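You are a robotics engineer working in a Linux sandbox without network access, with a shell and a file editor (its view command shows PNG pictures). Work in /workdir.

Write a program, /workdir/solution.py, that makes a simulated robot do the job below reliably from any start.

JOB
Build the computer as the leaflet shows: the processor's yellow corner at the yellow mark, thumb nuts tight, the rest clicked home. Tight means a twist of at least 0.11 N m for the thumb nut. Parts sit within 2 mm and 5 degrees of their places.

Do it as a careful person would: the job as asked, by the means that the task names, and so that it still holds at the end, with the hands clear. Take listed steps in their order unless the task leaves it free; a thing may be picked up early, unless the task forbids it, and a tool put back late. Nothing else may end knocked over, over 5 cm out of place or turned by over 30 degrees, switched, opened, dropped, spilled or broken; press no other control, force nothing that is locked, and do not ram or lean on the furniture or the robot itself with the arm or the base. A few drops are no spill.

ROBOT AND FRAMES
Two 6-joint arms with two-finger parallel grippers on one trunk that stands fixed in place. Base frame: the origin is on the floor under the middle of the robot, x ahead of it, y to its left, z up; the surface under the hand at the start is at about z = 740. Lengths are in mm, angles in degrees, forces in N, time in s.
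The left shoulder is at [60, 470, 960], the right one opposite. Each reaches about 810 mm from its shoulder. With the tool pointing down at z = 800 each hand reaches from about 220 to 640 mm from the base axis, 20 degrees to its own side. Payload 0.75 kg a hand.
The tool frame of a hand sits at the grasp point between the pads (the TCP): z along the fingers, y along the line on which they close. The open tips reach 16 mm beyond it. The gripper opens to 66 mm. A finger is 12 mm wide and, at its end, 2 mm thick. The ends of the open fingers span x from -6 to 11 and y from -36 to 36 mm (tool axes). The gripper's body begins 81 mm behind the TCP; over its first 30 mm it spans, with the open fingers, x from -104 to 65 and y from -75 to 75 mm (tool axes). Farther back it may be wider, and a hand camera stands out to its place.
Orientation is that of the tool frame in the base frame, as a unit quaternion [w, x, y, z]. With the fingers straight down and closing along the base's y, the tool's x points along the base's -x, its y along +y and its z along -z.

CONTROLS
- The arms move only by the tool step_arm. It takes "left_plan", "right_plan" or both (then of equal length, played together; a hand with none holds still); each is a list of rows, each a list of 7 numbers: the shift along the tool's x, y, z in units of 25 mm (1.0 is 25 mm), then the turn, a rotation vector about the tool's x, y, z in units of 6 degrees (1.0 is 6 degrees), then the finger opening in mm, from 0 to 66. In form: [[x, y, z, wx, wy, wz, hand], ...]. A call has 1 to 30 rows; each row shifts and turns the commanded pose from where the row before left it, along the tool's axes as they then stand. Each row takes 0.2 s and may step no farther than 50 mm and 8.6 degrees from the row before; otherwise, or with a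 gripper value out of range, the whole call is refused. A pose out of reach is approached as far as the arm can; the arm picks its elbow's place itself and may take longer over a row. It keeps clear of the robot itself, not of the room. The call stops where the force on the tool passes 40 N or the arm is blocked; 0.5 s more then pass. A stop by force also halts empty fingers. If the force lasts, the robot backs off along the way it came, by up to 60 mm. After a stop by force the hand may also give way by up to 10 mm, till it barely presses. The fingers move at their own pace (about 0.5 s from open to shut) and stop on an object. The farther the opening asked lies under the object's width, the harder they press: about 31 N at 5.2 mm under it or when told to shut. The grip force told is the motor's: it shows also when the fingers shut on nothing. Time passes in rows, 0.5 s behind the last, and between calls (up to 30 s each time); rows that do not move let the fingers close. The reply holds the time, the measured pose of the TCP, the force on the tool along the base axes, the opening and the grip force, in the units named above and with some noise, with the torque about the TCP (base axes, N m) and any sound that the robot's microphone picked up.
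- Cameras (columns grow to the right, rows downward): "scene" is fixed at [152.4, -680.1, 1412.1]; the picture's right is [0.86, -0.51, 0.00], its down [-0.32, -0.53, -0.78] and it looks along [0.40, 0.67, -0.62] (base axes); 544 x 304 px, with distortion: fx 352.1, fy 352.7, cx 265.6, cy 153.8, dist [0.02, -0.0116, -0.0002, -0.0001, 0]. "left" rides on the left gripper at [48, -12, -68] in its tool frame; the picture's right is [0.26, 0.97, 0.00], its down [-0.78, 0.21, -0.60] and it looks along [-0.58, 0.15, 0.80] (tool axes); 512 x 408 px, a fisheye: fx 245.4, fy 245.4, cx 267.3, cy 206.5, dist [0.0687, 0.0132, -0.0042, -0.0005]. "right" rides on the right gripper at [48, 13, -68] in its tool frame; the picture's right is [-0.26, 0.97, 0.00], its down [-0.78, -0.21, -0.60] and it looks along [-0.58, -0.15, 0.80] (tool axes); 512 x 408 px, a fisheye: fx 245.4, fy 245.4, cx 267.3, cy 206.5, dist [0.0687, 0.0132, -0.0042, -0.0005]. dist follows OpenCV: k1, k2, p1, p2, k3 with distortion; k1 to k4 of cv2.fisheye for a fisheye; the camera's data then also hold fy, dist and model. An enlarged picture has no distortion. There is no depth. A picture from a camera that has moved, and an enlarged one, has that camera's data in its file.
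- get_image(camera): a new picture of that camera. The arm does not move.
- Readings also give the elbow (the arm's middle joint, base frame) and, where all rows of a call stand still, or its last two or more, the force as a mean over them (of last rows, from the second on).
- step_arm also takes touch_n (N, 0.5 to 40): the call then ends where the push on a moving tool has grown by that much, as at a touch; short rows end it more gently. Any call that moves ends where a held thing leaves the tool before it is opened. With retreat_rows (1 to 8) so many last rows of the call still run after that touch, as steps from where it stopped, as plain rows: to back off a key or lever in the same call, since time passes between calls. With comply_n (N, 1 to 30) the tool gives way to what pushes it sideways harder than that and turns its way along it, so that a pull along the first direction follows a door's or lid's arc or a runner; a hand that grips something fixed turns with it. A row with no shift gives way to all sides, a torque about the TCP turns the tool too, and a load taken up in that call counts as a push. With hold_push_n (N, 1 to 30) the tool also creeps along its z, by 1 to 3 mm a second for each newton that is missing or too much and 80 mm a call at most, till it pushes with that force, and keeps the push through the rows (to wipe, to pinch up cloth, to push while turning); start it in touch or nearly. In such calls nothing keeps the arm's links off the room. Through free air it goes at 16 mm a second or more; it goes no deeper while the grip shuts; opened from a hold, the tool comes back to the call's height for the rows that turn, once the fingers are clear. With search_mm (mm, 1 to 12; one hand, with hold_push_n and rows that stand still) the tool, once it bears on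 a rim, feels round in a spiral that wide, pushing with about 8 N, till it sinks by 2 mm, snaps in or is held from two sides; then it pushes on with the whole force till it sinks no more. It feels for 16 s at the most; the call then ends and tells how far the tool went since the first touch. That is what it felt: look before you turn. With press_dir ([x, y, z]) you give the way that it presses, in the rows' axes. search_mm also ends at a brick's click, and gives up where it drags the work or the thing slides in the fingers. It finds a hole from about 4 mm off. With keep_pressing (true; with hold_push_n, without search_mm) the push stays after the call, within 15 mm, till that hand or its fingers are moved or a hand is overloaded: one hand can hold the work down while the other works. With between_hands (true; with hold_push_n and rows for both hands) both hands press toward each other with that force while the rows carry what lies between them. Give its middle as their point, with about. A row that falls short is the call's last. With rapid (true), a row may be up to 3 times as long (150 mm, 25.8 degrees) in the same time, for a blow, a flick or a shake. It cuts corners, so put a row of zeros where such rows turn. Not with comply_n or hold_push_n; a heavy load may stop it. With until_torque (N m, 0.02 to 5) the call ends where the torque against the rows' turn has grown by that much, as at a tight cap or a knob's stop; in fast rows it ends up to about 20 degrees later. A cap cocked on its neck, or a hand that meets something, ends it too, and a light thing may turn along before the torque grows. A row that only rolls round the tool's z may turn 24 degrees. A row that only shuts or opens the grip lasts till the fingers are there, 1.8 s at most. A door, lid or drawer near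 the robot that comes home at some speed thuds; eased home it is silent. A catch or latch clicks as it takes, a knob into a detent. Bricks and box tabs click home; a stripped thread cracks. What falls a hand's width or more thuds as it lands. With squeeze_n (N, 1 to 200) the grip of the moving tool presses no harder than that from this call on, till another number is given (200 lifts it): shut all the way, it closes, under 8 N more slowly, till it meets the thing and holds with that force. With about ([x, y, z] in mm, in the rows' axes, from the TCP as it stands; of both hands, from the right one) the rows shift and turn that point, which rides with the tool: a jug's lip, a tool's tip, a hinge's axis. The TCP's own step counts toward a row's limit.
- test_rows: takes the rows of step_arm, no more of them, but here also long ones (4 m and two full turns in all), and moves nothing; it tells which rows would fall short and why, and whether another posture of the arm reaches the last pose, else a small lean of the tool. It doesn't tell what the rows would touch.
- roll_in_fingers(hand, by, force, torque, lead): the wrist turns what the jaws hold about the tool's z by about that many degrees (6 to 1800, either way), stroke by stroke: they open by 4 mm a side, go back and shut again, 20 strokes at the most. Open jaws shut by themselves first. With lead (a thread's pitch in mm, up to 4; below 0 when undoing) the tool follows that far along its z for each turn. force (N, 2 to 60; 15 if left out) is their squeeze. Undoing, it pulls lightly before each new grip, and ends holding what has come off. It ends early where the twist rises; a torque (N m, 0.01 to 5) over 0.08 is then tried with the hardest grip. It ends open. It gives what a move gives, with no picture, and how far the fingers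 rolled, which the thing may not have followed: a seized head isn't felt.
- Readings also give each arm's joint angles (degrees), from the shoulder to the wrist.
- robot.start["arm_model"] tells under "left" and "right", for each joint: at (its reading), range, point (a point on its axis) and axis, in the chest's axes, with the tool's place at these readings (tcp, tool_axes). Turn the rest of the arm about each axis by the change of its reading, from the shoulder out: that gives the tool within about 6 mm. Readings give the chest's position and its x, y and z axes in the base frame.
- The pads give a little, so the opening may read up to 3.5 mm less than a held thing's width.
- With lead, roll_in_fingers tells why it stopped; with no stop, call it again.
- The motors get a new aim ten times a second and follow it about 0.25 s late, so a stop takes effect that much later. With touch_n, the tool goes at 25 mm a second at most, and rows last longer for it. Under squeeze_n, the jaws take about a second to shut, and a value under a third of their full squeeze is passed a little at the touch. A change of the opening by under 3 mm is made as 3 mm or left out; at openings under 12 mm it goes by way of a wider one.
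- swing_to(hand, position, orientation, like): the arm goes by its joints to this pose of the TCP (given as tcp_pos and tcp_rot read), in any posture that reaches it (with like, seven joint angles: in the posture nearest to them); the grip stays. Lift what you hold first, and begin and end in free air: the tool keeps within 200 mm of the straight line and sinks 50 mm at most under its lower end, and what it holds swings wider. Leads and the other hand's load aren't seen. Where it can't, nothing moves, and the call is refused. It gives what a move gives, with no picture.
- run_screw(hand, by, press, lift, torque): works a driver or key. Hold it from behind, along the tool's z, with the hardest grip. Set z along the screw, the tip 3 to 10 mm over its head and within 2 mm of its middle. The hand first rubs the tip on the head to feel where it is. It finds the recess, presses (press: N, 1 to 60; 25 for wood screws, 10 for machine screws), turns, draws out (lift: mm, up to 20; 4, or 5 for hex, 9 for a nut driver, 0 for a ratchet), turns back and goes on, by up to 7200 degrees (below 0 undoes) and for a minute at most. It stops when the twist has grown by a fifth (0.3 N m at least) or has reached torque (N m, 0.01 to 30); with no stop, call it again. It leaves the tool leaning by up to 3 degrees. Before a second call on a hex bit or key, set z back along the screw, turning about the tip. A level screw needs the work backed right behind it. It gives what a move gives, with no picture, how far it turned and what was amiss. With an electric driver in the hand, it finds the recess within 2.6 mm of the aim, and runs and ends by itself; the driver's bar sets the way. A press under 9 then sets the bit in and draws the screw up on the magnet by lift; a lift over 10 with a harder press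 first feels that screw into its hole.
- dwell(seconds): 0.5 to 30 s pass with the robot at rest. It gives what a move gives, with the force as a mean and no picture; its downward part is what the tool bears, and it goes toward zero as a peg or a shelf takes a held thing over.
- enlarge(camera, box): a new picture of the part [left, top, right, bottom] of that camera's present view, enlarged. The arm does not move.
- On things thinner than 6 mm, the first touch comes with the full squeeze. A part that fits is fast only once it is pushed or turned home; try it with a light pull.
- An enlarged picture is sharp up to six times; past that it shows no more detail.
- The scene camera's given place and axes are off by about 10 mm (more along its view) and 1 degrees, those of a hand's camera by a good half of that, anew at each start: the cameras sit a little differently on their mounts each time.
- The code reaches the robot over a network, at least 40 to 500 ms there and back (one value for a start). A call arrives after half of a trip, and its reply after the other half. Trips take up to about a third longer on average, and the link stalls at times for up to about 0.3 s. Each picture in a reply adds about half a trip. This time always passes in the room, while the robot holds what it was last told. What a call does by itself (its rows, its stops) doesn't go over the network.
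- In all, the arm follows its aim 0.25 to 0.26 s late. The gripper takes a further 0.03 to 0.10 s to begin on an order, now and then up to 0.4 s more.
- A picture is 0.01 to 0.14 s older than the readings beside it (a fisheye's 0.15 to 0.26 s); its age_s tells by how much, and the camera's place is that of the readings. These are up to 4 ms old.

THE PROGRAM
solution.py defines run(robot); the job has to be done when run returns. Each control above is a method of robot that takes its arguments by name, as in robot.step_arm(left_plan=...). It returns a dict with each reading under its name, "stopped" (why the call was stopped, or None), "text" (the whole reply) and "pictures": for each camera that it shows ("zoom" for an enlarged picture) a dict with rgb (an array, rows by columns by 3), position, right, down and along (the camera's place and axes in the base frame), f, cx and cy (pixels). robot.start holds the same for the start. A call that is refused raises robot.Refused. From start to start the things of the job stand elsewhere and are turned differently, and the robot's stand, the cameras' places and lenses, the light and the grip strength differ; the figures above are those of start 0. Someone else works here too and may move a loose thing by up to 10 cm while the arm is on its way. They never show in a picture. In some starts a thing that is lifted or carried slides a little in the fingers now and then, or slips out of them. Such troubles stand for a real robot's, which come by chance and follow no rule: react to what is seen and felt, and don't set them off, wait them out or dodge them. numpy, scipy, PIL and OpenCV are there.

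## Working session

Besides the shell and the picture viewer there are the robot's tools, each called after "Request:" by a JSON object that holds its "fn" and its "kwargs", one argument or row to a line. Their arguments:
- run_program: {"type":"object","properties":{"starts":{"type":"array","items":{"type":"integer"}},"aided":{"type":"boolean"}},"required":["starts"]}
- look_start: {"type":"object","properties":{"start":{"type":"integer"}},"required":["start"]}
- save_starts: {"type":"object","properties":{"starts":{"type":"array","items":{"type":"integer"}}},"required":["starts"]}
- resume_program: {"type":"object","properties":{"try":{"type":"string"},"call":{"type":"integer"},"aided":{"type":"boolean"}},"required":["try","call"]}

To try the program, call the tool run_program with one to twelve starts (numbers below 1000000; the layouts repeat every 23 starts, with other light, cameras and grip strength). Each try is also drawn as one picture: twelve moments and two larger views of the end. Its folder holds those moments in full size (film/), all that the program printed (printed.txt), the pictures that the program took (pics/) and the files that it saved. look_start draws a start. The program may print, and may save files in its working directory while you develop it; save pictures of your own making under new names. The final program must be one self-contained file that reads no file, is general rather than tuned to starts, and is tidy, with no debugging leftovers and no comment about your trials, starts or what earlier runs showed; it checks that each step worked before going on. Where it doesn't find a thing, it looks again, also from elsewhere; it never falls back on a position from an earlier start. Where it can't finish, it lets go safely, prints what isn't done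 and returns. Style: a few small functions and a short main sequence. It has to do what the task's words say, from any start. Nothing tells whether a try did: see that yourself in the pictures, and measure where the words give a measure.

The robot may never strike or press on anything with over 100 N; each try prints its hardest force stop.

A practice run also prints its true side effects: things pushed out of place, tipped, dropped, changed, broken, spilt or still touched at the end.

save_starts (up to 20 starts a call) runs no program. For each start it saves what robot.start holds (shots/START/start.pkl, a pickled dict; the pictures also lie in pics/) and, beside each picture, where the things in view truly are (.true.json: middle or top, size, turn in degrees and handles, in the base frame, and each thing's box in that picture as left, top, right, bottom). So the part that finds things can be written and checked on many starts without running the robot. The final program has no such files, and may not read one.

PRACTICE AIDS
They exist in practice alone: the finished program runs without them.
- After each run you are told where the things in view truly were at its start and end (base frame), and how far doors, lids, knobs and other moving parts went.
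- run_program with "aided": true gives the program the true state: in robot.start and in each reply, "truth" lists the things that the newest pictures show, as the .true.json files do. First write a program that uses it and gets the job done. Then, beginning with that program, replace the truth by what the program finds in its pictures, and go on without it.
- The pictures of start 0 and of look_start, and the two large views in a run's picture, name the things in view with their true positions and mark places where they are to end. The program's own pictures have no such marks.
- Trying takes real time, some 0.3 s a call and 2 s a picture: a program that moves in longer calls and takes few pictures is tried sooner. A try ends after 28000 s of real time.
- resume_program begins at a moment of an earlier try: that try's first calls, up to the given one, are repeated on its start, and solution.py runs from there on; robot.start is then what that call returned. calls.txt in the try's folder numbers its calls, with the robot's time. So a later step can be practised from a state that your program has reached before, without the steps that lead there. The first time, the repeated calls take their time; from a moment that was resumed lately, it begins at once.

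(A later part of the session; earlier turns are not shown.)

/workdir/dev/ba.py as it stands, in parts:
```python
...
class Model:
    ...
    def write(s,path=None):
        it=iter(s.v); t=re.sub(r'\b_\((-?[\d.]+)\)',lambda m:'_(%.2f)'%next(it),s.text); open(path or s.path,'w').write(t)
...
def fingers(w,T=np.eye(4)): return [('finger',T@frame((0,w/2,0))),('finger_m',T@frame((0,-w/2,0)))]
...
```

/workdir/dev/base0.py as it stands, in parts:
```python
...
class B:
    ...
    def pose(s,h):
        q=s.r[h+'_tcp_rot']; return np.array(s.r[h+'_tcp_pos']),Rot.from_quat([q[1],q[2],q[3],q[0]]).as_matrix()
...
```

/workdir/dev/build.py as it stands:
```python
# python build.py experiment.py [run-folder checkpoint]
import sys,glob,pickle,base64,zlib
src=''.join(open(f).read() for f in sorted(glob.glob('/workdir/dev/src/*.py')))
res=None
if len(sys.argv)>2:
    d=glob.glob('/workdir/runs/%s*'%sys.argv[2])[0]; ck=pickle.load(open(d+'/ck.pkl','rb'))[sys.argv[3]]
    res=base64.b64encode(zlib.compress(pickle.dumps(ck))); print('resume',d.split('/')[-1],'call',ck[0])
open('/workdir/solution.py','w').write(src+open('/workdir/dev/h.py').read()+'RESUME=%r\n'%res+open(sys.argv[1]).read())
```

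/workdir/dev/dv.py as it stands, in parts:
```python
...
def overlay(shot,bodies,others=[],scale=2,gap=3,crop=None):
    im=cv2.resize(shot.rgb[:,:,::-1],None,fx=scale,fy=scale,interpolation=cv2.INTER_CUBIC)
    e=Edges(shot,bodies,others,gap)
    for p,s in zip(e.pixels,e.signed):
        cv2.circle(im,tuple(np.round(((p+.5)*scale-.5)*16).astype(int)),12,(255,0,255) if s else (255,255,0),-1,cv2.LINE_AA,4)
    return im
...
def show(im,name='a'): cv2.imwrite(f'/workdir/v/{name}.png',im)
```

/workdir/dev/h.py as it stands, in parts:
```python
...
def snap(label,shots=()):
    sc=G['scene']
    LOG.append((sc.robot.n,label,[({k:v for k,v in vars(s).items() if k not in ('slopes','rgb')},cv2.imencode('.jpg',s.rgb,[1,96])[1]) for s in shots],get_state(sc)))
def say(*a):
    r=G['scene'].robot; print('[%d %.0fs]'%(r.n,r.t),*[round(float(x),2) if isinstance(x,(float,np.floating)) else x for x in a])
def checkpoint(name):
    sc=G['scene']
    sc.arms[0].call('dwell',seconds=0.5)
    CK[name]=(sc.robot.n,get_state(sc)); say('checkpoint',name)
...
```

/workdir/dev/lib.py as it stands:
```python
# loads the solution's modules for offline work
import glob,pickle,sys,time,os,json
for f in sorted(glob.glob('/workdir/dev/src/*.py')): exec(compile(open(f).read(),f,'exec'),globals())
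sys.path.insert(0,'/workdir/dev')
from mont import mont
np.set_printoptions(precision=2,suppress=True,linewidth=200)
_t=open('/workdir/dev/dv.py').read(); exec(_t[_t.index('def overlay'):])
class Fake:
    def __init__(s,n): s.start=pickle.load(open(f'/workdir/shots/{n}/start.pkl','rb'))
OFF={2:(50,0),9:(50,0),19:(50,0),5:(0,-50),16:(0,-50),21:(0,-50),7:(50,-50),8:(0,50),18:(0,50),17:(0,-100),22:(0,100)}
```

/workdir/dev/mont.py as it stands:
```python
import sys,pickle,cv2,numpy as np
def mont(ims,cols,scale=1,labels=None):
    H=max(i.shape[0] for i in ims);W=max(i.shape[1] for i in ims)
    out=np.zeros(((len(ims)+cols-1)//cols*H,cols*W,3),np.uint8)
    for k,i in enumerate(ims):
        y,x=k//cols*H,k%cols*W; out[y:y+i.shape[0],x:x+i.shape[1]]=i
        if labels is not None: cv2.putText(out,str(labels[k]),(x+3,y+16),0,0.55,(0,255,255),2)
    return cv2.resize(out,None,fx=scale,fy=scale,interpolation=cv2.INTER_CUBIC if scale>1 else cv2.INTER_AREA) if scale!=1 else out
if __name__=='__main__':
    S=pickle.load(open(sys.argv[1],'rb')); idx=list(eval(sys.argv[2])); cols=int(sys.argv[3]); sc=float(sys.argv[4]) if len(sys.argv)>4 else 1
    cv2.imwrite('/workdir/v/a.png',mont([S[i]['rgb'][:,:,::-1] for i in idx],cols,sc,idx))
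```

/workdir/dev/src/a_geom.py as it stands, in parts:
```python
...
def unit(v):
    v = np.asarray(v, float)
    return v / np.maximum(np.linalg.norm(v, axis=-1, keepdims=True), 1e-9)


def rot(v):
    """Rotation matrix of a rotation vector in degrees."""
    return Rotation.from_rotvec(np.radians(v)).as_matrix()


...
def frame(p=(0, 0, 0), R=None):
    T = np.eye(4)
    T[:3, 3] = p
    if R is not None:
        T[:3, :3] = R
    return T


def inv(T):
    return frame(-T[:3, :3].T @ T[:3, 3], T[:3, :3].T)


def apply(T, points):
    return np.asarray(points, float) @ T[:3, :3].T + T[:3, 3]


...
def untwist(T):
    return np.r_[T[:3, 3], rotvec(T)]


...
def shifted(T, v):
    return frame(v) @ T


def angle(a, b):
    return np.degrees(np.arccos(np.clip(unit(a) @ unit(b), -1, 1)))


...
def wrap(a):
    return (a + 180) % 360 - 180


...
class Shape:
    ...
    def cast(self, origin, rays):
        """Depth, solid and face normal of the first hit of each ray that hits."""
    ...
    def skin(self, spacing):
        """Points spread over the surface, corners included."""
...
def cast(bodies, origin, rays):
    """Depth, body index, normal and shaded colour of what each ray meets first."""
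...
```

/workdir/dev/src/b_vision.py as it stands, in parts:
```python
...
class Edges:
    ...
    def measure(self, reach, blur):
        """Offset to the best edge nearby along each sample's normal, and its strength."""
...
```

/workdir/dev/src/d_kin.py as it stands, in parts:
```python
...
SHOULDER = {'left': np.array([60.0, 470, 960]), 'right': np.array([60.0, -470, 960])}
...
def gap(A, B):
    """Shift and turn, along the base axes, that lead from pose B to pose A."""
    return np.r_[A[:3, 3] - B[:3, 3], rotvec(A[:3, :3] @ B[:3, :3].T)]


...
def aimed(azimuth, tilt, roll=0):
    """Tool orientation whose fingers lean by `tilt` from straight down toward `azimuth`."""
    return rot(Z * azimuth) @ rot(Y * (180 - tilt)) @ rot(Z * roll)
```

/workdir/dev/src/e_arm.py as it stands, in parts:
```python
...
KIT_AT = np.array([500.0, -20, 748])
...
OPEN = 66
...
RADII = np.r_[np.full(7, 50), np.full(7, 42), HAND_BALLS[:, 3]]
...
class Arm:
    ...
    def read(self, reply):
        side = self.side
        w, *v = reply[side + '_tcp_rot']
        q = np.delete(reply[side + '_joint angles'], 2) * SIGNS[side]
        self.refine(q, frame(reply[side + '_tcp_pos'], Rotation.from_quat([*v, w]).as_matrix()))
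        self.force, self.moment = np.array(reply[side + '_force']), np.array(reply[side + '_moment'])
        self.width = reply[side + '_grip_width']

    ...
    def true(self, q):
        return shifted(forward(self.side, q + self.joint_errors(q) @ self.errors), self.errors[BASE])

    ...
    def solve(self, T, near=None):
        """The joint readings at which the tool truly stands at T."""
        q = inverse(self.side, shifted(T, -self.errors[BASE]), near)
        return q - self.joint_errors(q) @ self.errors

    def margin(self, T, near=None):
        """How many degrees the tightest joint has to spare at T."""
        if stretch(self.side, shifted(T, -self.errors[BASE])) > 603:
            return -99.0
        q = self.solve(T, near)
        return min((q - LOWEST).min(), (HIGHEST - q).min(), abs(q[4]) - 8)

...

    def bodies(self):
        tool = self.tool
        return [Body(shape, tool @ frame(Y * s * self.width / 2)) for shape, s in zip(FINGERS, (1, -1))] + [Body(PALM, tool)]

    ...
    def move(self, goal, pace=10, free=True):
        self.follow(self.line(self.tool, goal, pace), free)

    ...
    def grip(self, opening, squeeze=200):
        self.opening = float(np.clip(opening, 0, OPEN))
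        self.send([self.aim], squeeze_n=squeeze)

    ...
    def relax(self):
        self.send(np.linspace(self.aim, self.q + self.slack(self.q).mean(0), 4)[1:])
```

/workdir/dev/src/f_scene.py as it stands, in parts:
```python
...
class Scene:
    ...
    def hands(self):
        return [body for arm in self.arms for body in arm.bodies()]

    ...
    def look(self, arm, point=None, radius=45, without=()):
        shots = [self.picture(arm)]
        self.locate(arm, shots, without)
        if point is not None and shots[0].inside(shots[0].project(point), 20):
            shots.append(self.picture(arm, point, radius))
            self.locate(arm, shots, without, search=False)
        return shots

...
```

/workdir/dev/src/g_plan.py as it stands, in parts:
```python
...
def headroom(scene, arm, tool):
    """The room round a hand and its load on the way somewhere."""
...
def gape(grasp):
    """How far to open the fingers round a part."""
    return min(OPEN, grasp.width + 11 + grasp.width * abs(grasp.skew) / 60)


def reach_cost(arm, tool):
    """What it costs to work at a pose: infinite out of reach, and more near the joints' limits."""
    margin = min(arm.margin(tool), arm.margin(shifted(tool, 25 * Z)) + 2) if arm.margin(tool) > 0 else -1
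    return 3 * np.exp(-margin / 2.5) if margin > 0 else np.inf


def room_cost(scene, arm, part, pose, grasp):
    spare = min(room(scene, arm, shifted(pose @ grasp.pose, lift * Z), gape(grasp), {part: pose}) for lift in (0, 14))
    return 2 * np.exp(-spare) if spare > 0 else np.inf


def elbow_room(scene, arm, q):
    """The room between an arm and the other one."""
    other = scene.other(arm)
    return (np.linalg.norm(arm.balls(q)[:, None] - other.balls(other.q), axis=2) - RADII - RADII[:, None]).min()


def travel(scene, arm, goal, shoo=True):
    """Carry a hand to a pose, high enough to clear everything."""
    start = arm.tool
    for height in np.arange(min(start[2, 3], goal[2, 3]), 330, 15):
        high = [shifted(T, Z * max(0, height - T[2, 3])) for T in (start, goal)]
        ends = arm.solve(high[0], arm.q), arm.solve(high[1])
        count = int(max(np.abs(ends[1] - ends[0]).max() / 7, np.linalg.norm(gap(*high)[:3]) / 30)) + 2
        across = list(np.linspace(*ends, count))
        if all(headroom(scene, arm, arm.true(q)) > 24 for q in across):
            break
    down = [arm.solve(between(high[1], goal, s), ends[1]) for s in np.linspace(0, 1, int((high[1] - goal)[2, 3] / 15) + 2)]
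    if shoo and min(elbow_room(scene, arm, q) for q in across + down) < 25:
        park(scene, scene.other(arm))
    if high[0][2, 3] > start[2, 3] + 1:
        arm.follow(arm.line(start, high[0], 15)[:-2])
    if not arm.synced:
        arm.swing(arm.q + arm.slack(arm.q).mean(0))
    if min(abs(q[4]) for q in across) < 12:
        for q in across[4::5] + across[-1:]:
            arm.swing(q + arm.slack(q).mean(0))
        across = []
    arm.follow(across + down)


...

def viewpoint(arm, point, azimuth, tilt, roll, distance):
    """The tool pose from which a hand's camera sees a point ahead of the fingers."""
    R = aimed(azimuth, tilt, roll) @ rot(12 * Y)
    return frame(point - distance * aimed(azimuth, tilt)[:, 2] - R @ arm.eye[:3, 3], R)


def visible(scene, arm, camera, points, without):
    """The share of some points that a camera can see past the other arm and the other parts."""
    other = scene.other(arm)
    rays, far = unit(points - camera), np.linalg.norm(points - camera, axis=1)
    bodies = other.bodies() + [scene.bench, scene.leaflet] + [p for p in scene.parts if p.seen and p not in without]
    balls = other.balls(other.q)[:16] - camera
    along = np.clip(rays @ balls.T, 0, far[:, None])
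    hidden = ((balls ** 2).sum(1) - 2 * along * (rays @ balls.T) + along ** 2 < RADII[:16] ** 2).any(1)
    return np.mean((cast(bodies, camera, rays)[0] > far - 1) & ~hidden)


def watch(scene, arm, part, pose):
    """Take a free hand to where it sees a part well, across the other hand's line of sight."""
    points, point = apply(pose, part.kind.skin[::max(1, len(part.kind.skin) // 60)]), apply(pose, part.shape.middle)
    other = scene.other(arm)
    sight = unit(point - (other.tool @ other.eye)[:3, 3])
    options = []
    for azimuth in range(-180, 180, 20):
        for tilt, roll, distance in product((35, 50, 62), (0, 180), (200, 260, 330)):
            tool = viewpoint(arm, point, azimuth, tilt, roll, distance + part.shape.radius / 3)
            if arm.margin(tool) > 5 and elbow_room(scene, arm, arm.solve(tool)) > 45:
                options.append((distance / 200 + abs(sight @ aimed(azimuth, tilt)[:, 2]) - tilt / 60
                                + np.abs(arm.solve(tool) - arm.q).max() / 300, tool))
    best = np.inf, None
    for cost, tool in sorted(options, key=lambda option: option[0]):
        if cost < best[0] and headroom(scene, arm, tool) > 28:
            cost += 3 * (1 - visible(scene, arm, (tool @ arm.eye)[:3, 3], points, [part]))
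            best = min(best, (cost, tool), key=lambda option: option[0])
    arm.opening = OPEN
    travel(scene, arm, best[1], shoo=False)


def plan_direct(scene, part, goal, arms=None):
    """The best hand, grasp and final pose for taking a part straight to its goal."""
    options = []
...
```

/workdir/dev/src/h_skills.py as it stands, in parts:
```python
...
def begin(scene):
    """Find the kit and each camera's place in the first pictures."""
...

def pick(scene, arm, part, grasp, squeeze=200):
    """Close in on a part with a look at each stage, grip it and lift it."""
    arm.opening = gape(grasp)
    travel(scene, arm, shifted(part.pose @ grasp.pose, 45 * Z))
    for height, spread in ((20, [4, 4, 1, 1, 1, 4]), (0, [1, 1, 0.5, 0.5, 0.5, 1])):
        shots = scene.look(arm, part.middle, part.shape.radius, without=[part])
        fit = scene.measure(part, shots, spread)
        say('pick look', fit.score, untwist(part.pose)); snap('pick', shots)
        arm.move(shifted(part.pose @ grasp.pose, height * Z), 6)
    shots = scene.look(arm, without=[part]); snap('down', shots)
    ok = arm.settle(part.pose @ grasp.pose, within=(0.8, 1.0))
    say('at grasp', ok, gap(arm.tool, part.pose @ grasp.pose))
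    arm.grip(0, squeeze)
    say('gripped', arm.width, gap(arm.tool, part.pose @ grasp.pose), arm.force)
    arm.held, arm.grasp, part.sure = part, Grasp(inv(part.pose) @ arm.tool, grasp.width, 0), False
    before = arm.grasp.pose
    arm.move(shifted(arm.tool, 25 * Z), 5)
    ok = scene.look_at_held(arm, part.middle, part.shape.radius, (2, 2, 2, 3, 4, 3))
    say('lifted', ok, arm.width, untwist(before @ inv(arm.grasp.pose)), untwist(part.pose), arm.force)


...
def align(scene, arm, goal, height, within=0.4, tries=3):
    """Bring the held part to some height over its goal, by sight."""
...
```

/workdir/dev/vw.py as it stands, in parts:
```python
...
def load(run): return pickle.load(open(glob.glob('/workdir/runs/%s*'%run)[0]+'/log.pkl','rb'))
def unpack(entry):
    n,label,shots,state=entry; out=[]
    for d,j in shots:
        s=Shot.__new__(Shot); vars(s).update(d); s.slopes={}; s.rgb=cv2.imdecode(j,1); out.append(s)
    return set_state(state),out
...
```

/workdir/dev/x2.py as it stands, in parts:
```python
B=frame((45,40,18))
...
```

Request:
{"fn": "resume_program", "kwargs": {
  "try": "013_start29",
  "call": 45,
  "aided": true
}}

```text
start 29: the program ran to its end; ended at 90 s after 22 calls; force stops 0; side effects: none; picture: runs/014_start29/film.png
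truly, at the start (base frame, mm): green motherboard middle [550.0, 270.0, 775.0], turned -90.0 degrees; processor middle [385.0, 190.0, 760.0], turned -90.0 degrees; copper cooler middle [385.0, 310.0, 766.0], turned -90.0 degrees; thumb nut middle [380.0, 115.0, 769.0], turned -90.0 degrees; thumb nut middle [380.0, 63.0, 769.0], turned -90.0 degrees; thumb nut middle [380.0, 11.0, 769.0], turned -90.0 degrees; thumb nut middle [318.0, -50.0, 753.0], turned -169.0 degrees; cooler fan middle [380.0, -110.0, 755.0], turned -90.0 degrees; purple heat sink middle [365.0, -205.0, 755.0], turned -90.0 degrees; memory stick middle [590.0, -215.0, 768.0], turned -90.0 degrees; memory stick middle [590.0, -260.0, 768.0], turned -90.0 degrees; graphics card middle [480.0, -337.0, 787.0], turned -90.0 degrees; sound card middle [415.0, -341.0, 780.0], turned -90.0 degrees; teal drive middle [610.0, -320.0, 798.0], turned -90.0 degrees; teal drive middle [610.0, -380.0, 798.0], turned -90.0 degrees; green power button middle [360.0, -310.0, 761.0], turned -90.0 degrees
truly, at the end (base frame, mm): green motherboard middle [545.0, 20.0, 781.0], turned -90.0 degrees; processor middle [385.0, 190.0, 760.0], turned -90.0 degrees; copper cooler middle [385.0, 310.0, 766.0], turned -90.0 degrees; thumb nut middle [380.0, 115.0, 769.0], turned -90.0 degrees; thumb nut middle [380.0, 63.0, 769.0], turned -90.0 degrees; thumb nut middle [380.0, 11.0, 769.0], turned -90.0 degrees; thumb nut middle [317.0, -48.0, 753.0], turned 137.0 degrees; cooler fan middle [380.0, -110.0, 755.0], turned -90.0 degrees; purple heat sink middle [365.0, -205.0, 755.0], turned -90.0 degrees; memory stick middle [590.0, -215.0, 768.0], turned -90.0 degrees; memory stick middle [590.0, -260.0, 768.0],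 turned -90.0 degrees; graphics card middle [480.0, -337.0, 787.0], turned -90.0 degrees; sound card middle [415.0, -341.0, 780.0], turned -90.0 degrees; teal drive middle [610.0, -320.0, 798.0], turned -90.0 degrees; teal drive middle [610.0, -380.0, 798.0], turned -90.0 degrees; green power button middle [360.0, -310.0, 761.0], turned -90.0 degrees
[45 0s] [ 0.63 -1.38  3.7  -0.57 -0.55 -0.17] [-0.8  0.   6.3]
[49 0s] sight True True [ 0.73 -1.69  3.88 -0.48 -0.51 -0.17] [ 0.94 -1.61  3.93 -0.61 -0.55 -0.2 ]
[{'name': 'green motherboard', 'centre': [545.0, 20.0, 781.0], 'size': [200.0, 200.0, 30.0], 'yaw': -90.0, 'tilt': 0, 'foot_top_z': [766.0, 796.0]}]
[50 69s] [ 0.6  -1.16  3.68 -0.58 -0.48 -0.11] [ 0.1 -0.9  5.7]
[54 69s] sight True True [ 0.9  -1.58  3.79 -0.51 -0.54 -0.14] [ 0.94 -1.55  3.88 -0.59 -0.52 -0.19]
[{'name': 'green motherboard', 'centre': [545.0, 20.0, 781.0], 'size': [200.0, 200.0, 30.0], 'yaw': -90.0, 'tilt': 0, 'foot_top_z': [766.0, 796.0]}]
[56 77s] 5 [ 0.56 -1.09  3.72 -0.6  -0.38 -0.17] [ 2.3 -1.   7. ] [ 0.29 -0.04  0.04]
[57 79s] 10 [ 0.44 -1.17  3.57 -0.61 -0.42 -0.23] [ 4.5 -1.9 13.6] [ 0.31  0.02 -0.06]
[58 81s] 15 [ 0.4  -1.13  3.31 -0.58 -0.36 -0.21] [ 3.1 -2.4 18.1] [ 0.24 -0.19 -0.09]
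[62 81s] sight True True [ 0.71 -1.59  3.37 -0.5  -0.5  -0.24] [ 0.84 -1.36  3.7  -0.62 -0.47 -0.17]
[67 89s] 0.74 [ 0.68 -1.04  3.66 -0.6  -0.45 -0.09]
[67 89s] end
```

```bash
cd /workdir/dev; cat > t18.py <<'E'
exec(open('vw.py').read().split("if __name__")[0])
L=load('014'); sc,shots=unpack(L[-1]); arm=sc.arms[1]; p=sc.parts[0]; B=frame((45,40,18))
M=B@inv(p.pose); print(untwist(M))
for s in shots: s.pose=M@s.pose
p.pose=B
ims=[]
for s in shots:
    s.rgb=(255*(s.rgb/255.)**.6).astype(np.uint8)
    ims.append(overlay(s,[sc.bench]+sc.parts,sc.arms[1].bodies(),1500/max(s.size),5))
show(np.vstack([ims[0][:520],ims[1][:1000]]))
print(np.sqrt(np.diag(arm.doubt)),arm.errors)
E
python t18.py
```

```text
[-0.79  1.2  -3.7   0.6   0.45  0.09]
[0.33 0.33 0.41 0.15 0.23 0.31 0.69 0.99 1.57 2.72 0.89 0.07 0.07 0.08 0.12 0.13 0.14] [   0.13   -1.66    2.19   -4.48   -0.26   -0.08    0.12    0.05 -499.26   36.5  -747.23   -0.02    0.02    0.     -0.13    0.     -0.02]
```

View /workdir/v/a.png

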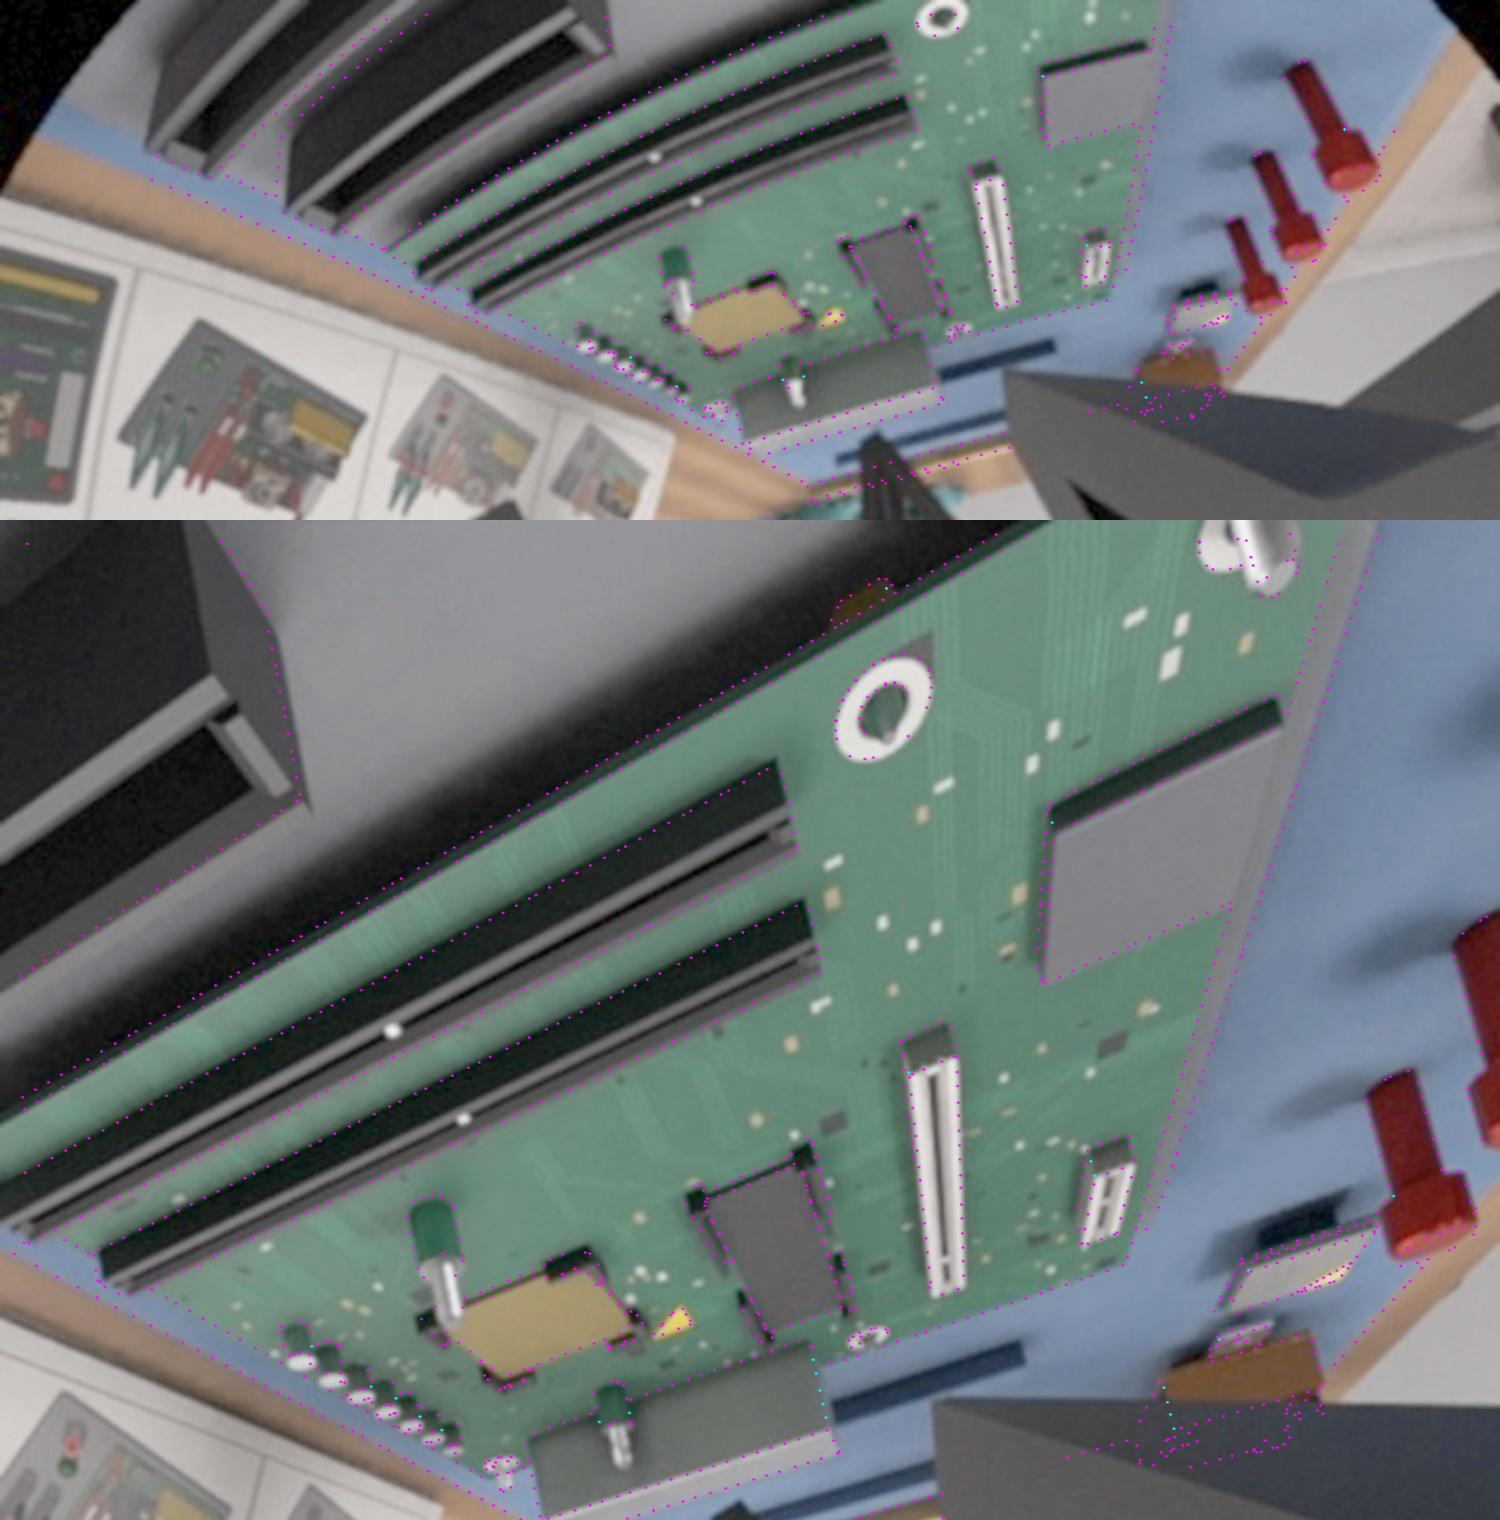

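```bash
cd /workdir/dev; cat > t19.py <<'E'
exec(open('lib.py').read())
homes={'green motherboard':[(50,290)],'processor':[(-115,210)],'copper cooler':[(-115,330)],'thumb nut':[(-120,y) for y in (135,83,31,-21)],'cooler fan':[(-120,-90)],'purple heat sink':[(-135,-185)],'memory stick':[(90,-195),(90,-240)],'sound card':[(-85,-321)],'graphics card':[(-20,-317)],'green power button':[(-140,-290)],'teal drive':[(110,-300),(110,-360)]}
for n in range(23):
    T=[]
    for m in (n,n+23):
        for f in glob.glob(f'/workdir/shots/{m}/pics/*.true.json'):
            for t in json.load(open(f))['things']:
                if not any(u['name']==t['name'] and np.linalg.norm(np.subtract(u['centre'],t['centre']))<6 for u in T): T.append(t)
    o=KIT_AT+[*OFF.get(n,(0,0)),0]; out=[]
    for t in T:
        c=np.array(t['centre'])-o
        if t['name'] not in homes: out.append(t['name']); continue
        if min(np.linalg.norm(c[:2]-h) for h in homes[t['name']])>2 or t['tilt']>2 or abs(t['yaw']+90)>3: out.append('%s(%d,%d,%d y%d t%d)'%(t['name'].split()[-1],*c,t['yaw']+90,t['tilt']))
    print(n,OFF.get(n,''),len(T),*out)
E
python t19.py
```

```text
0  16 nut(-95,64,8 y17 t84) nut(-191,-22,3 y-31 t97) card(-56,-207,8 y-83 t90)
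1  16 nut(-93,82,8 y-4 t84) nut(-184,17,5 y-44 t100)
2 (50, 0) 16 nut(-189,160,4 y250 t98) nut(-167,71,8 y235 t84) nut(-188,-1,4 y248 t99) nut(-165,-62,8 y106 t84) sink(-165,-380,7 y-27 t0)
3  16 nut(-202,146,0 y265 t84) nut(-174,63,8 y-43 t84) nut(-199,14,0 y264 t84) nut(-183,-63,5 y-70 t101)
4  16 cooler(-148,359,18 y-86 t0) nut(-114,62,8 y269 t84) sink(-193,96,4 y171 t32)
5 (0, -50) 16 nut(-184,166,5 y267 t100) sink(-165,-370,7 y47 t0) button(-56,-217,13 y87 t0)
6  16 nut(-182,-30,5 y-79 t101)
7 (50, -50) 16 nut(-210,145,0 y-24 t84) nut(-151,82,8 y262 t84) nut(-203,51,0 y-82 t84) nut(-196,-42,0 y235 t84)
8 (0, 50) 16 nut(-185,194,5 y-79 t100) nut(-144,58,8 y-2 t84) nut(-198,19,0 y262 t84) nut(-182,-61,5 y-84 t102) sink(-187,-150,4 y0 t33)
9 (50, 0) 16 nut(-188,156,4 y252 t99) nut(-192,105,4 y269 t98) nut(-196,39,4 y-79 t98) nut(-186,-107,3 y-23 t97)
10  16 nut(-183,-38,5 y-63 t100) sink(-151,-401,7 y264 t0) button(-72,-221,13 y4 t0)
11  16 nut(-199,97,0 y-76 t84) nut(-194,53,0 y247 t84) nut(-206,-38,0 y56 t83)
12  16 nut(-201,186,0 y248 t84) nut(-198,-65,3 y251 t97)
13  16 nut(-91,77,8 y123 t84) nut(-164,55,8 y-77 t83) nut(-196,-5,0 y-66 t84) sink(-179,-363,7 y39 t0)
14  16 cooler(-140,387,18 y265 t0) nut(-191,178,4 y269 t98) nut(-194,63,0 y-86 t84) sink(-189,-223,3 y179 t28)
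15  16 nut(-145,82,8 y143 t84) nut(-187,-124,4 y251 t99)
16 (0, -50) 16 nut(-189,142,5 y-83 t69) nut(-170,80,8 y-40 t82) nut(-191,-7,4 y-86 t98) sink(-169,-378,7 y63 t0)
17 (0, -100) 16 nut(-192,144,0 y-55 t84) nut(-207,101,-1 y183 t79) nut(-198,1,3 y246 t97) fan(-143,-378,7 y188 t0)
18 (0, 50) 16 nut(-184,175,4 y213 t100) nut(-150,85,8 y199 t84) nut(-191,34,3 y-37 t96) nut(-190,-25,4 y242 t97)
19 (50, 0) 16 nut(-207,-11,0 y-55 t84) sink(-155,-368,7 y-25 t0) button(-126,-219,13 y249 t0)
20  16 cooler(-135,382,18 y102 t0) nut(-97,97,8 y149 t84) nut(-189,2,4 y-56 t98) nut(-203,-100,0 y241 t84)
21 (0, -50) 16 nut(-117,58,8 y-37 t84) nut(-195,33,0 y242 t84) nut(-189,-65,4 y-52 t98) sink(-174,-204,7 y266 t0)
22 (0, 100) 16 nut(-146,77,8 y257 t84) nut(-199,-44,3 y-89 t98) nut(-191,-118,4 y-34 t97) sink(-200,-199,-1 y-3 t0) button(-112,-214,13 y-64 t0)
```

```bash
cd /workdir/dev; cat > ed.py <<'E'
def sub(f,a,b,n=1):
    f='/workdir/dev/'+f
    s=open(f).read(); assert a in s,(f,a); open(f,'w').write(s.replace(a,b,n))
def cut(f,a,b,new):
    f='/workdir/dev/'+f
    s=open(f).read(); i=s.index(a); j=s.index(b,i+1) if b else len(s); open(f,'w').write(s[:i]+new+s[j:])
E
python - <<'E'
exec(open('/workdir/dev/ed.py').read())
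cut('src/g_plan.py','def elbow_room','def travel','''def elbow_room(scene, arm, q, other_q=None):
    """The room between an arm and the other one."""
    other = scene.other(arm)
    balls = other.balls(other.q if other_q is None else other_q)
    return (np.linalg.norm(arm.balls(q)[:, None] - balls, axis=2) - RADII - RADII[:, None]).min()


''')
cut('src/g_plan.py','def viewpoint',None,'''def viewpoint(arm, point, azimuth, tilt, roll, distance):
    """The tool pose from which a hand's camera sees a point just past the fingers."""
    R = aimed(azimuth, tilt, roll) @ rot(18 * Y)
    return frame(point - distance * aimed(azimuth, tilt)[:, 2] - R @ arm.eye[:3, 3], R)


def visible(scene, camera, points, other, q, without):
    """The share of some points that a camera can see past the other arm, at these joint angles, and the parts."""
    rays, far = unit(points - camera), np.linalg.norm(points - camera, axis=1)
    bodies = other.bodies(q) + [scene.bench, scene.leaflet] + [p for p in scene.parts if p.seen and p not in without]
    balls = other.balls(q)[:16] - camera
    along = np.clip(rays @ balls.T, 0, far[:, None])
    hidden = ((balls ** 2).sum(1) - 2 * along * (rays @ balls.T) + along ** 2 < RADII[:16] ** 2).any(1)
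    return np.mean((cast(bodies, camera, rays)[0] > far - 1) & ~hidden)


def watch(scene, arm, part, pose, q):
    """Take a free hand to where it sees a part well while the other arm holds it at the joint angles q."""
    points, point = apply(pose, part.kind.skin[::max(1, len(part.kind.skin) // 60)]), apply(pose, part.shape.middle)
    other = scene.other(arm)
    sight = unit(point - (other.true(q) @ other.eye)[:3, 3])
    options = []
    for azimuth, tilt, roll, distance in product(range(-180, 180, 20), (25, 38, 50, 60), (0, 180), (200, 260, 330)):
        tool = viewpoint(arm, point, azimuth, tilt, roll, distance + part.shape.radius / 2)
        if arm.margin(tool) > 4 and min(elbow_room(scene, arm, arm.solve(tool), at) for at in (q, other.solve(shifted(other.true(q), 50 * Z)))) > 40:
            options.append((distance / 400 + abs(sight @ aimed(azimuth, tilt)[:, 2]) + abs(tilt - 40) / 40
                            + np.abs(arm.solve(tool) - arm.q).max() / 400, tool))
    best = np.inf, None
    for cost, tool in sorted(options, key=lambda option: option[0]):
        if cost < best[0] and headroom(scene, arm, tool) > 28:
            cost += 3 * (1 - visible(scene, (tool @ arm.eye)[:3, 3], points, other, q, [part]))
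            best = min(best, (cost, tool), key=lambda option: option[0])
    arm.opening = OPEN
    travel(scene, arm, best[1])
    snap('post', scene.look(arm, point, part.shape.radius + 25))


def plan_direct(scene, part, goal, arms=None):
    """The best hand, grasp and final pose for taking a part straight to its goal."""
    options = []
    ends = [(abs(wrap(turn)) / 900, goal @ frame(R=rot(Z * turn))) for turn in part.kind.turns]
    for arm in arms or scene.arms:
        known = {}
        for grasp in part.kind.grasps:
            cost = grasp.cost + reach_cost(arm, part.pose @ grasp.pose)
            for extra, end in ends if cost < np.inf else ():
                key = ((end @ grasp.pose).round(2) + 0.0).tobytes()
                if key not in known:
                    known[key] = reach_cost(arm, end @ grasp.pose)
                options.append((cost + known[key] + extra, arm, grasp, end))
    best = (np.inf,)
    for cost, arm, grasp, end in sorted(options, key=lambda option: option[0])[:400]:
        if cost >= best[0]:
            break
        cost += room_cost(scene, arm, part, end, grasp)
        if cost < best[0]:
            cost += room_cost(scene, arm, part, part.pose, grasp)
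        if cost < best[0]:
            best = cost, arm, grasp, end
    return best
''')
sub('src/e_arm.py','''    def bodies(self):
        tool = self.tool''','''    def bodies(self, q=None):
        tool = self.tool if q is None else self.true(q)''')
sub('src/h_skills.py','def pick(','''SURVEY = ((-100, 300, -10, 0, 0), (60, 270, -10, 30, 70), (-110, 90, -45, 10, -80), (60, 60, -45, 35, 0))


def survey(scene):
    """Look over the whole bench with both hands."""
    shots = []
    for arm in scene.arms:
        side = np.sign(SHOULDER[arm.side][1])
        for x, y, azimuth, tilt, roll in SURVEY:
            travel(scene, arm, viewpoint(arm, np.array([x, y * side, 0]), azimuth * side, tilt, roll * side, 300))
            shots += scene.look(arm)
            snap('survey', shots[-1:]); say(arm.errors[:11], arm.margin(arm.tool))
    return shots


def pick(''')
E
cat > x1.py <<'E'
B=frame((45,40,18))
def tr(scene,name): print([(t['centre'],t['yaw'],t['tilt']) for t in scene.robot.truth if name in t['name']])
def carry(scene,part,goal,height,arms=None):
    cost,arm,grasp,end=plan_direct(scene,part,goal,arms)
    say(part.kind.name,arm.side,cost,untwist(grasp.pose),angle(grasp.pose[:3,2],-Z),grasp.skew)
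    pick(scene,arm,part,grasp)
    hover=shifted(end,(height+10)*Z)@arm.grasp.pose
    watch(scene,scene.other(arm),part,shifted(end,height*Z),arm.solve(hover))
    travel(scene,arm,hover)
    align(scene,arm,end,height,.6)
    return arm,end
def release(scene,arm):
    part=arm.held; arm.relax(); arm.held=None; arm.grip(gape(arm.grasp)); arm.move(shifted(arm.tool,30*Z),5)
    sh=scene.look(scene.other(arm),part.middle,part.shape.radius+10); f=scene.measure(part,sh,[1.5,1.5,2,1,1,1]); say('released',f.score,untwist(part.pose)); snap('rel',sh)
def experiment(scene):
    begin(scene); survey(scene)
    checkpoint('surveyed')
    part=scene.parts[0]
    arm,end=carry(scene,part,B,14.5)
    arm.move(shifted(end,-1*Z)@arm.grasp.pose,3,False); say(gap(part.pose,end),arm.force)
    sight(scene,arm,end); release(scene,arm)
    part.pose=B; part.sure=part.fitted=True
    checkpoint('board')
    part=scene.parts[5]; scene.parts[6].seen=scene.parts[6].sure=False
    arm,end=carry(scene,part,B@frame((-90,-90,2)),12,[scene.arms[1]])
    checkpoint('nut over')
    arm.move(shifted(end,0*Z)@arm.grasp.pose,3,False); say(gap(part.pose,end),arm.force)
    sight(scene,arm,end)
    checkpoint('nut on')
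E
python build.py x1.py
```

```text
(no output)
```

Request:
{"fn": "run_program", "kwargs": {
  "starts": [29]
}}

```text
start 29: the program ran to its end; ended at 207 s after 118 calls; force stops 0; side effects: pc nut2 is still touched; picture: runs/015_start29/film.png
truly, at the start (base frame, mm): green motherboard middle [550.0, 270.0, 775.0], turned -90.0 degrees; processor middle [385.0, 190.0, 760.0], turned -90.0 degrees; copper cooler middle [385.0, 310.0, 766.0], turned -90.0 degrees; thumb nut middle [380.0, 115.0, 769.0], turned -90.0 degrees; thumb nut middle [380.0, 63.0, 769.0], turned -90.0 degrees; thumb nut middle [380.0, 11.0, 769.0], turned -90.0 degrees; thumb nut middle [318.0, -50.0, 753.0], turned -169.0 degrees; cooler fan middle [380.0, -110.0, 755.0], turned -90.0 degrees; purple heat sink middle [365.0, -205.0, 755.0], turned -90.0 degrees; memory stick middle [590.0, -215.0, 768.0], turned -90.0 degrees; memory stick middle [590.0, -260.0, 768.0], turned -90.0 degrees; graphics card middle [480.0, -337.0, 787.0], turned -90.0 degrees; sound card middle [415.0, -341.0, 780.0], turned -90.0 degrees; teal drive middle [610.0, -320.0, 798.0], turned -90.0 degrees; teal drive middle [610.0, -380.0, 798.0], turned -90.0 degrees; green power button middle [360.0, -310.0, 761.0], turned -90.0 degrees
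truly, at the end (base frame, mm): green motherboard middle [550.0, 17.0, 792.0], turned -90.0 degrees; processor middle [385.0, 190.0, 760.0], turned -90.0 degrees; copper cooler middle [385.0, 310.0, 766.0], turned -90.0 degrees; thumb nut middle [380.0, 115.0, 769.0], turned -90.0 degrees; thumb nut middle [380.0, 63.0, 769.0], turned -90.0 degrees; thumb nut middle [458.0, -68.0, 801.0], turned -91.0 degrees; thumb nut middle [317.0, -48.0, 753.0], turned 137.0 degrees; cooler fan middle [380.0, -110.0, 755.0], turned -90.0 degrees; purple heat sink middle [365.0, -205.0, 755.0], turned -90.0 degrees; memory stick middle [590.0, -215.0, 768.0], turned -90.0 degrees; memory stick middle [590.0, -260.0, 768.0], turned -90.0 degrees; graphics card middle [480.0, -337.0, 787.0], turned -90.0 degrees; sound card middle [415.0, -341.0, 780.0], turned -90.0 degrees; teal drive middle [610.0, -320.0, 798.0], turned -90.0 degrees; teal drive middle [610.0, -380.0, 798.0], turned -90.0 degrees; green power button middle [360.0, -310.0, 761.0], turned -90.0 degrees
38] 47.31
[16 43s] [   1.05    0.33   -0.53   -4.32    0.51    0.98   -0.11    0.31 -503.08   25.3  -748.22] 49.42
[18 48s] [   0.9     0.38   -0.55   -4.34    0.48    0.85    0.11    0.31 -503.68   26.03 -748.19] 45.19
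[19 50s] checkpoint surveyed
[19 50s] motherboard left 0.29 [ 12.12  88.1   24.51   0.   165.     0.  ] 15.0 0
[22 53s] pick look 0.84 [ 50.33 290.22  11.18  -0.25  -0.18  -0.18]
[25 57s] pick look 0.83 [ 50.45 290.57  11.4   -0.38  -0.31  -0.23]
[28 62s] at grasp True [ 0.18 -0.42 -0.91  0.04 -0.01 -0.15]
[29 63s] gripped 23.5 [ 0.29 -0.09 -0.94  0.01 -0.12 -0.14] [ 2.7 -1.1 -0.8]
[32 66s] lifted True 23.5 [-0.27  0.17 -0.38  0.07 -0.06 -0.  ] [ 50.04 290.21  34.22  -0.43  -0.39  -0.24] [ 1.6 -0.7 -5. ]
[41 81s] sight True True [-1.14  0.66 25.96  0.42  8.83  0.18] [-0.15 -0.74 27.54  0.57  9.04  0.11]
[46 86s] sight True True [ 0.04 -0.8  14.74 -0.29 -0.42 -0.06] [ 0.02 -1.35 16.05 -0.26 -0.36 -0.07]
[53 93s] sight True True [ 1.16  0.07 14.72 -0.1  -0.26 -0.  ] [ 0.59 -0.23 14.41 -0.01 -0.09  0.06]
[57 102s] [ 4.37 -2.95 10.63 -0.79 -1.24  0.01] [-3.2  3.2  5.2]
[61 102s] sight True True [ 4.24 -3.29 11.61 -1.12 -1.29 -0.23] [ 4.56 -3.32 12.27 -1.04 -1.2  -0.18]
[66 111s] released 0.69 [50.15 36.13 30.69 -2.39 -2.43 -0.04]
[67 114s] checkpoint board
[67 114s] thumb nut right 0.03 [ -2.7   -0.72  45.5  178.46  23.49   0.  ] 0.0 0
[72 126s] pick look 0.43 [-120.38   31.68   -1.4     0.16   -0.87    1.98]
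[75 130s] pick look 0.49 [-120.04   31.59   -1.09   -0.18   -0.98    1.95]
[82 140s] at grasp False [-0.58 -0.89 -2.29 -0.04  0.13  0.24]
[83 141s] gripped 16.2 [-0.71 -0.88 -1.4  -0.06  0.17  0.23] [0.6 2.2 0.2]
[86 143s] lifted True 16.2 [0.09 0.68 1.66 1.71 1.13 1.53] [-119.55   31.14   24.56    1.41    0.29    3.37] [ 1.1  0.5 -1.8]
   #90 step_arm: left hand out of reach, approached as far as the arm can: row 3 (row 3: the arm would meet the robot's body; short by 12.0 mm and 2.0 degrees)
[99 186s] sight True False [ 0.14 -2.16 23.25 -2.36  0.79 -0.15] [ 0.14 -2.16 23.25 -2.36  0.79 -0.15]
[105 191s] sight True False [ 0.76  0.6  12.45  0.08 -0.24  0.  ] [ 0.76  0.6  12.45  0.08 -0.24  0.  ]
[111 197s] sight True False [-0.65 -0.15 11.81  0.15  0.1   0.46] [-0.65 -0.15 11.81  0.15  0.1   0.46]
[113 201s] checkpoint nut over
[114 204s] [ 3.48  2.11 11.5   0.6  -0.95  0.06] [-1.9 -1.7 13.3]
[117 204s] sight True False [ 0.57  0.18 11.65 -1.52  3.54  0.52] [ 0.57  0.18 11.65 -1.52  3.54  0.52]
[118 207s] checkpoint nut on
[118 207s] end
```

```bash
cd /workdir/dev; head -9 ../runs/015_start29/printed.txt; python vw.py 015; python vw.py 015 '[14,15,16,20,22,28]' 3 1
```

```text
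[3 8s] [  -0.26    0.26   -0.27    1.25    1.51    0.82    0.26    0.32 -498.33   19.71 -747.96] 26.95
[5 13s] [  -0.14    0.62   -0.87    1.29    1.83    0.92    0.4     0.22 -499.19   20.14 -748.37] 48.92
[7 20s] [  -0.13    0.81   -1.18    1.26    1.96    0.97    0.44    0.25 -500.18   20.49 -748.57] 50.33
[9 27s] [  -0.04    0.91   -1.3     1.29    1.94    1.04    0.59    0.26 -501.13   20.37 -748.58] 38.74
[12 31s] [   1.38    0.17   -0.24   -4.11    0.26    1.17   -0.1     0.17 -501.26   22.75 -748.  ] 24.49
[14 36s] [   0.88    0.39   -0.74   -4.32    0.62    0.75   -0.34    0.26 -503.99   26.24 -748.38] 47.31
[16 43s] [   1.05    0.33   -0.53   -4.32    0.51    0.98   -0.11    0.31 -503.08   25.3  -748.22] 49.42
[18 48s] [   0.9     0.38   -0.55   -4.34    0.48    0.85    0.11    0.31 -503.68   26.03 -748.19] 45.19
[19 50s] checkpoint surveyed
0:#0 begin; 1:#0 begin; 2:#3 survey; 3:#5 survey; 4:#7 survey; 5:#9 survey; 6:#12 survey; 7:#14 survey; 8:#16 survey; 9:#18 survey; 10:#22 pick; 11:#25 pick; 12:#27 down; 13:#32 held 0.82; 14:#35 post; 15:#39 held 0.68; 16:#41 watch 0.70; 17:#44 held 0.81; 18:#46 watch 0.67; 19:#51 held 0.81; 20:#53 watch 0.67; 21:#59 held 0.81; 22:#61 watch 0.67; 23:#66 rel; 24:#72 pick; 25:#75 pick; 26:#77 down; 27:#86 held 0.45; 28:#92 post; 29:#98 held 0.58; 30:#99 watch 0.00; 31:#104 held 0.60; 32:#105 watch 0.00; 33:#110 held 0.62; 34:#111 watch 0.00; 35:#116 held 0.52; 36:#117 watch 0.00
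```

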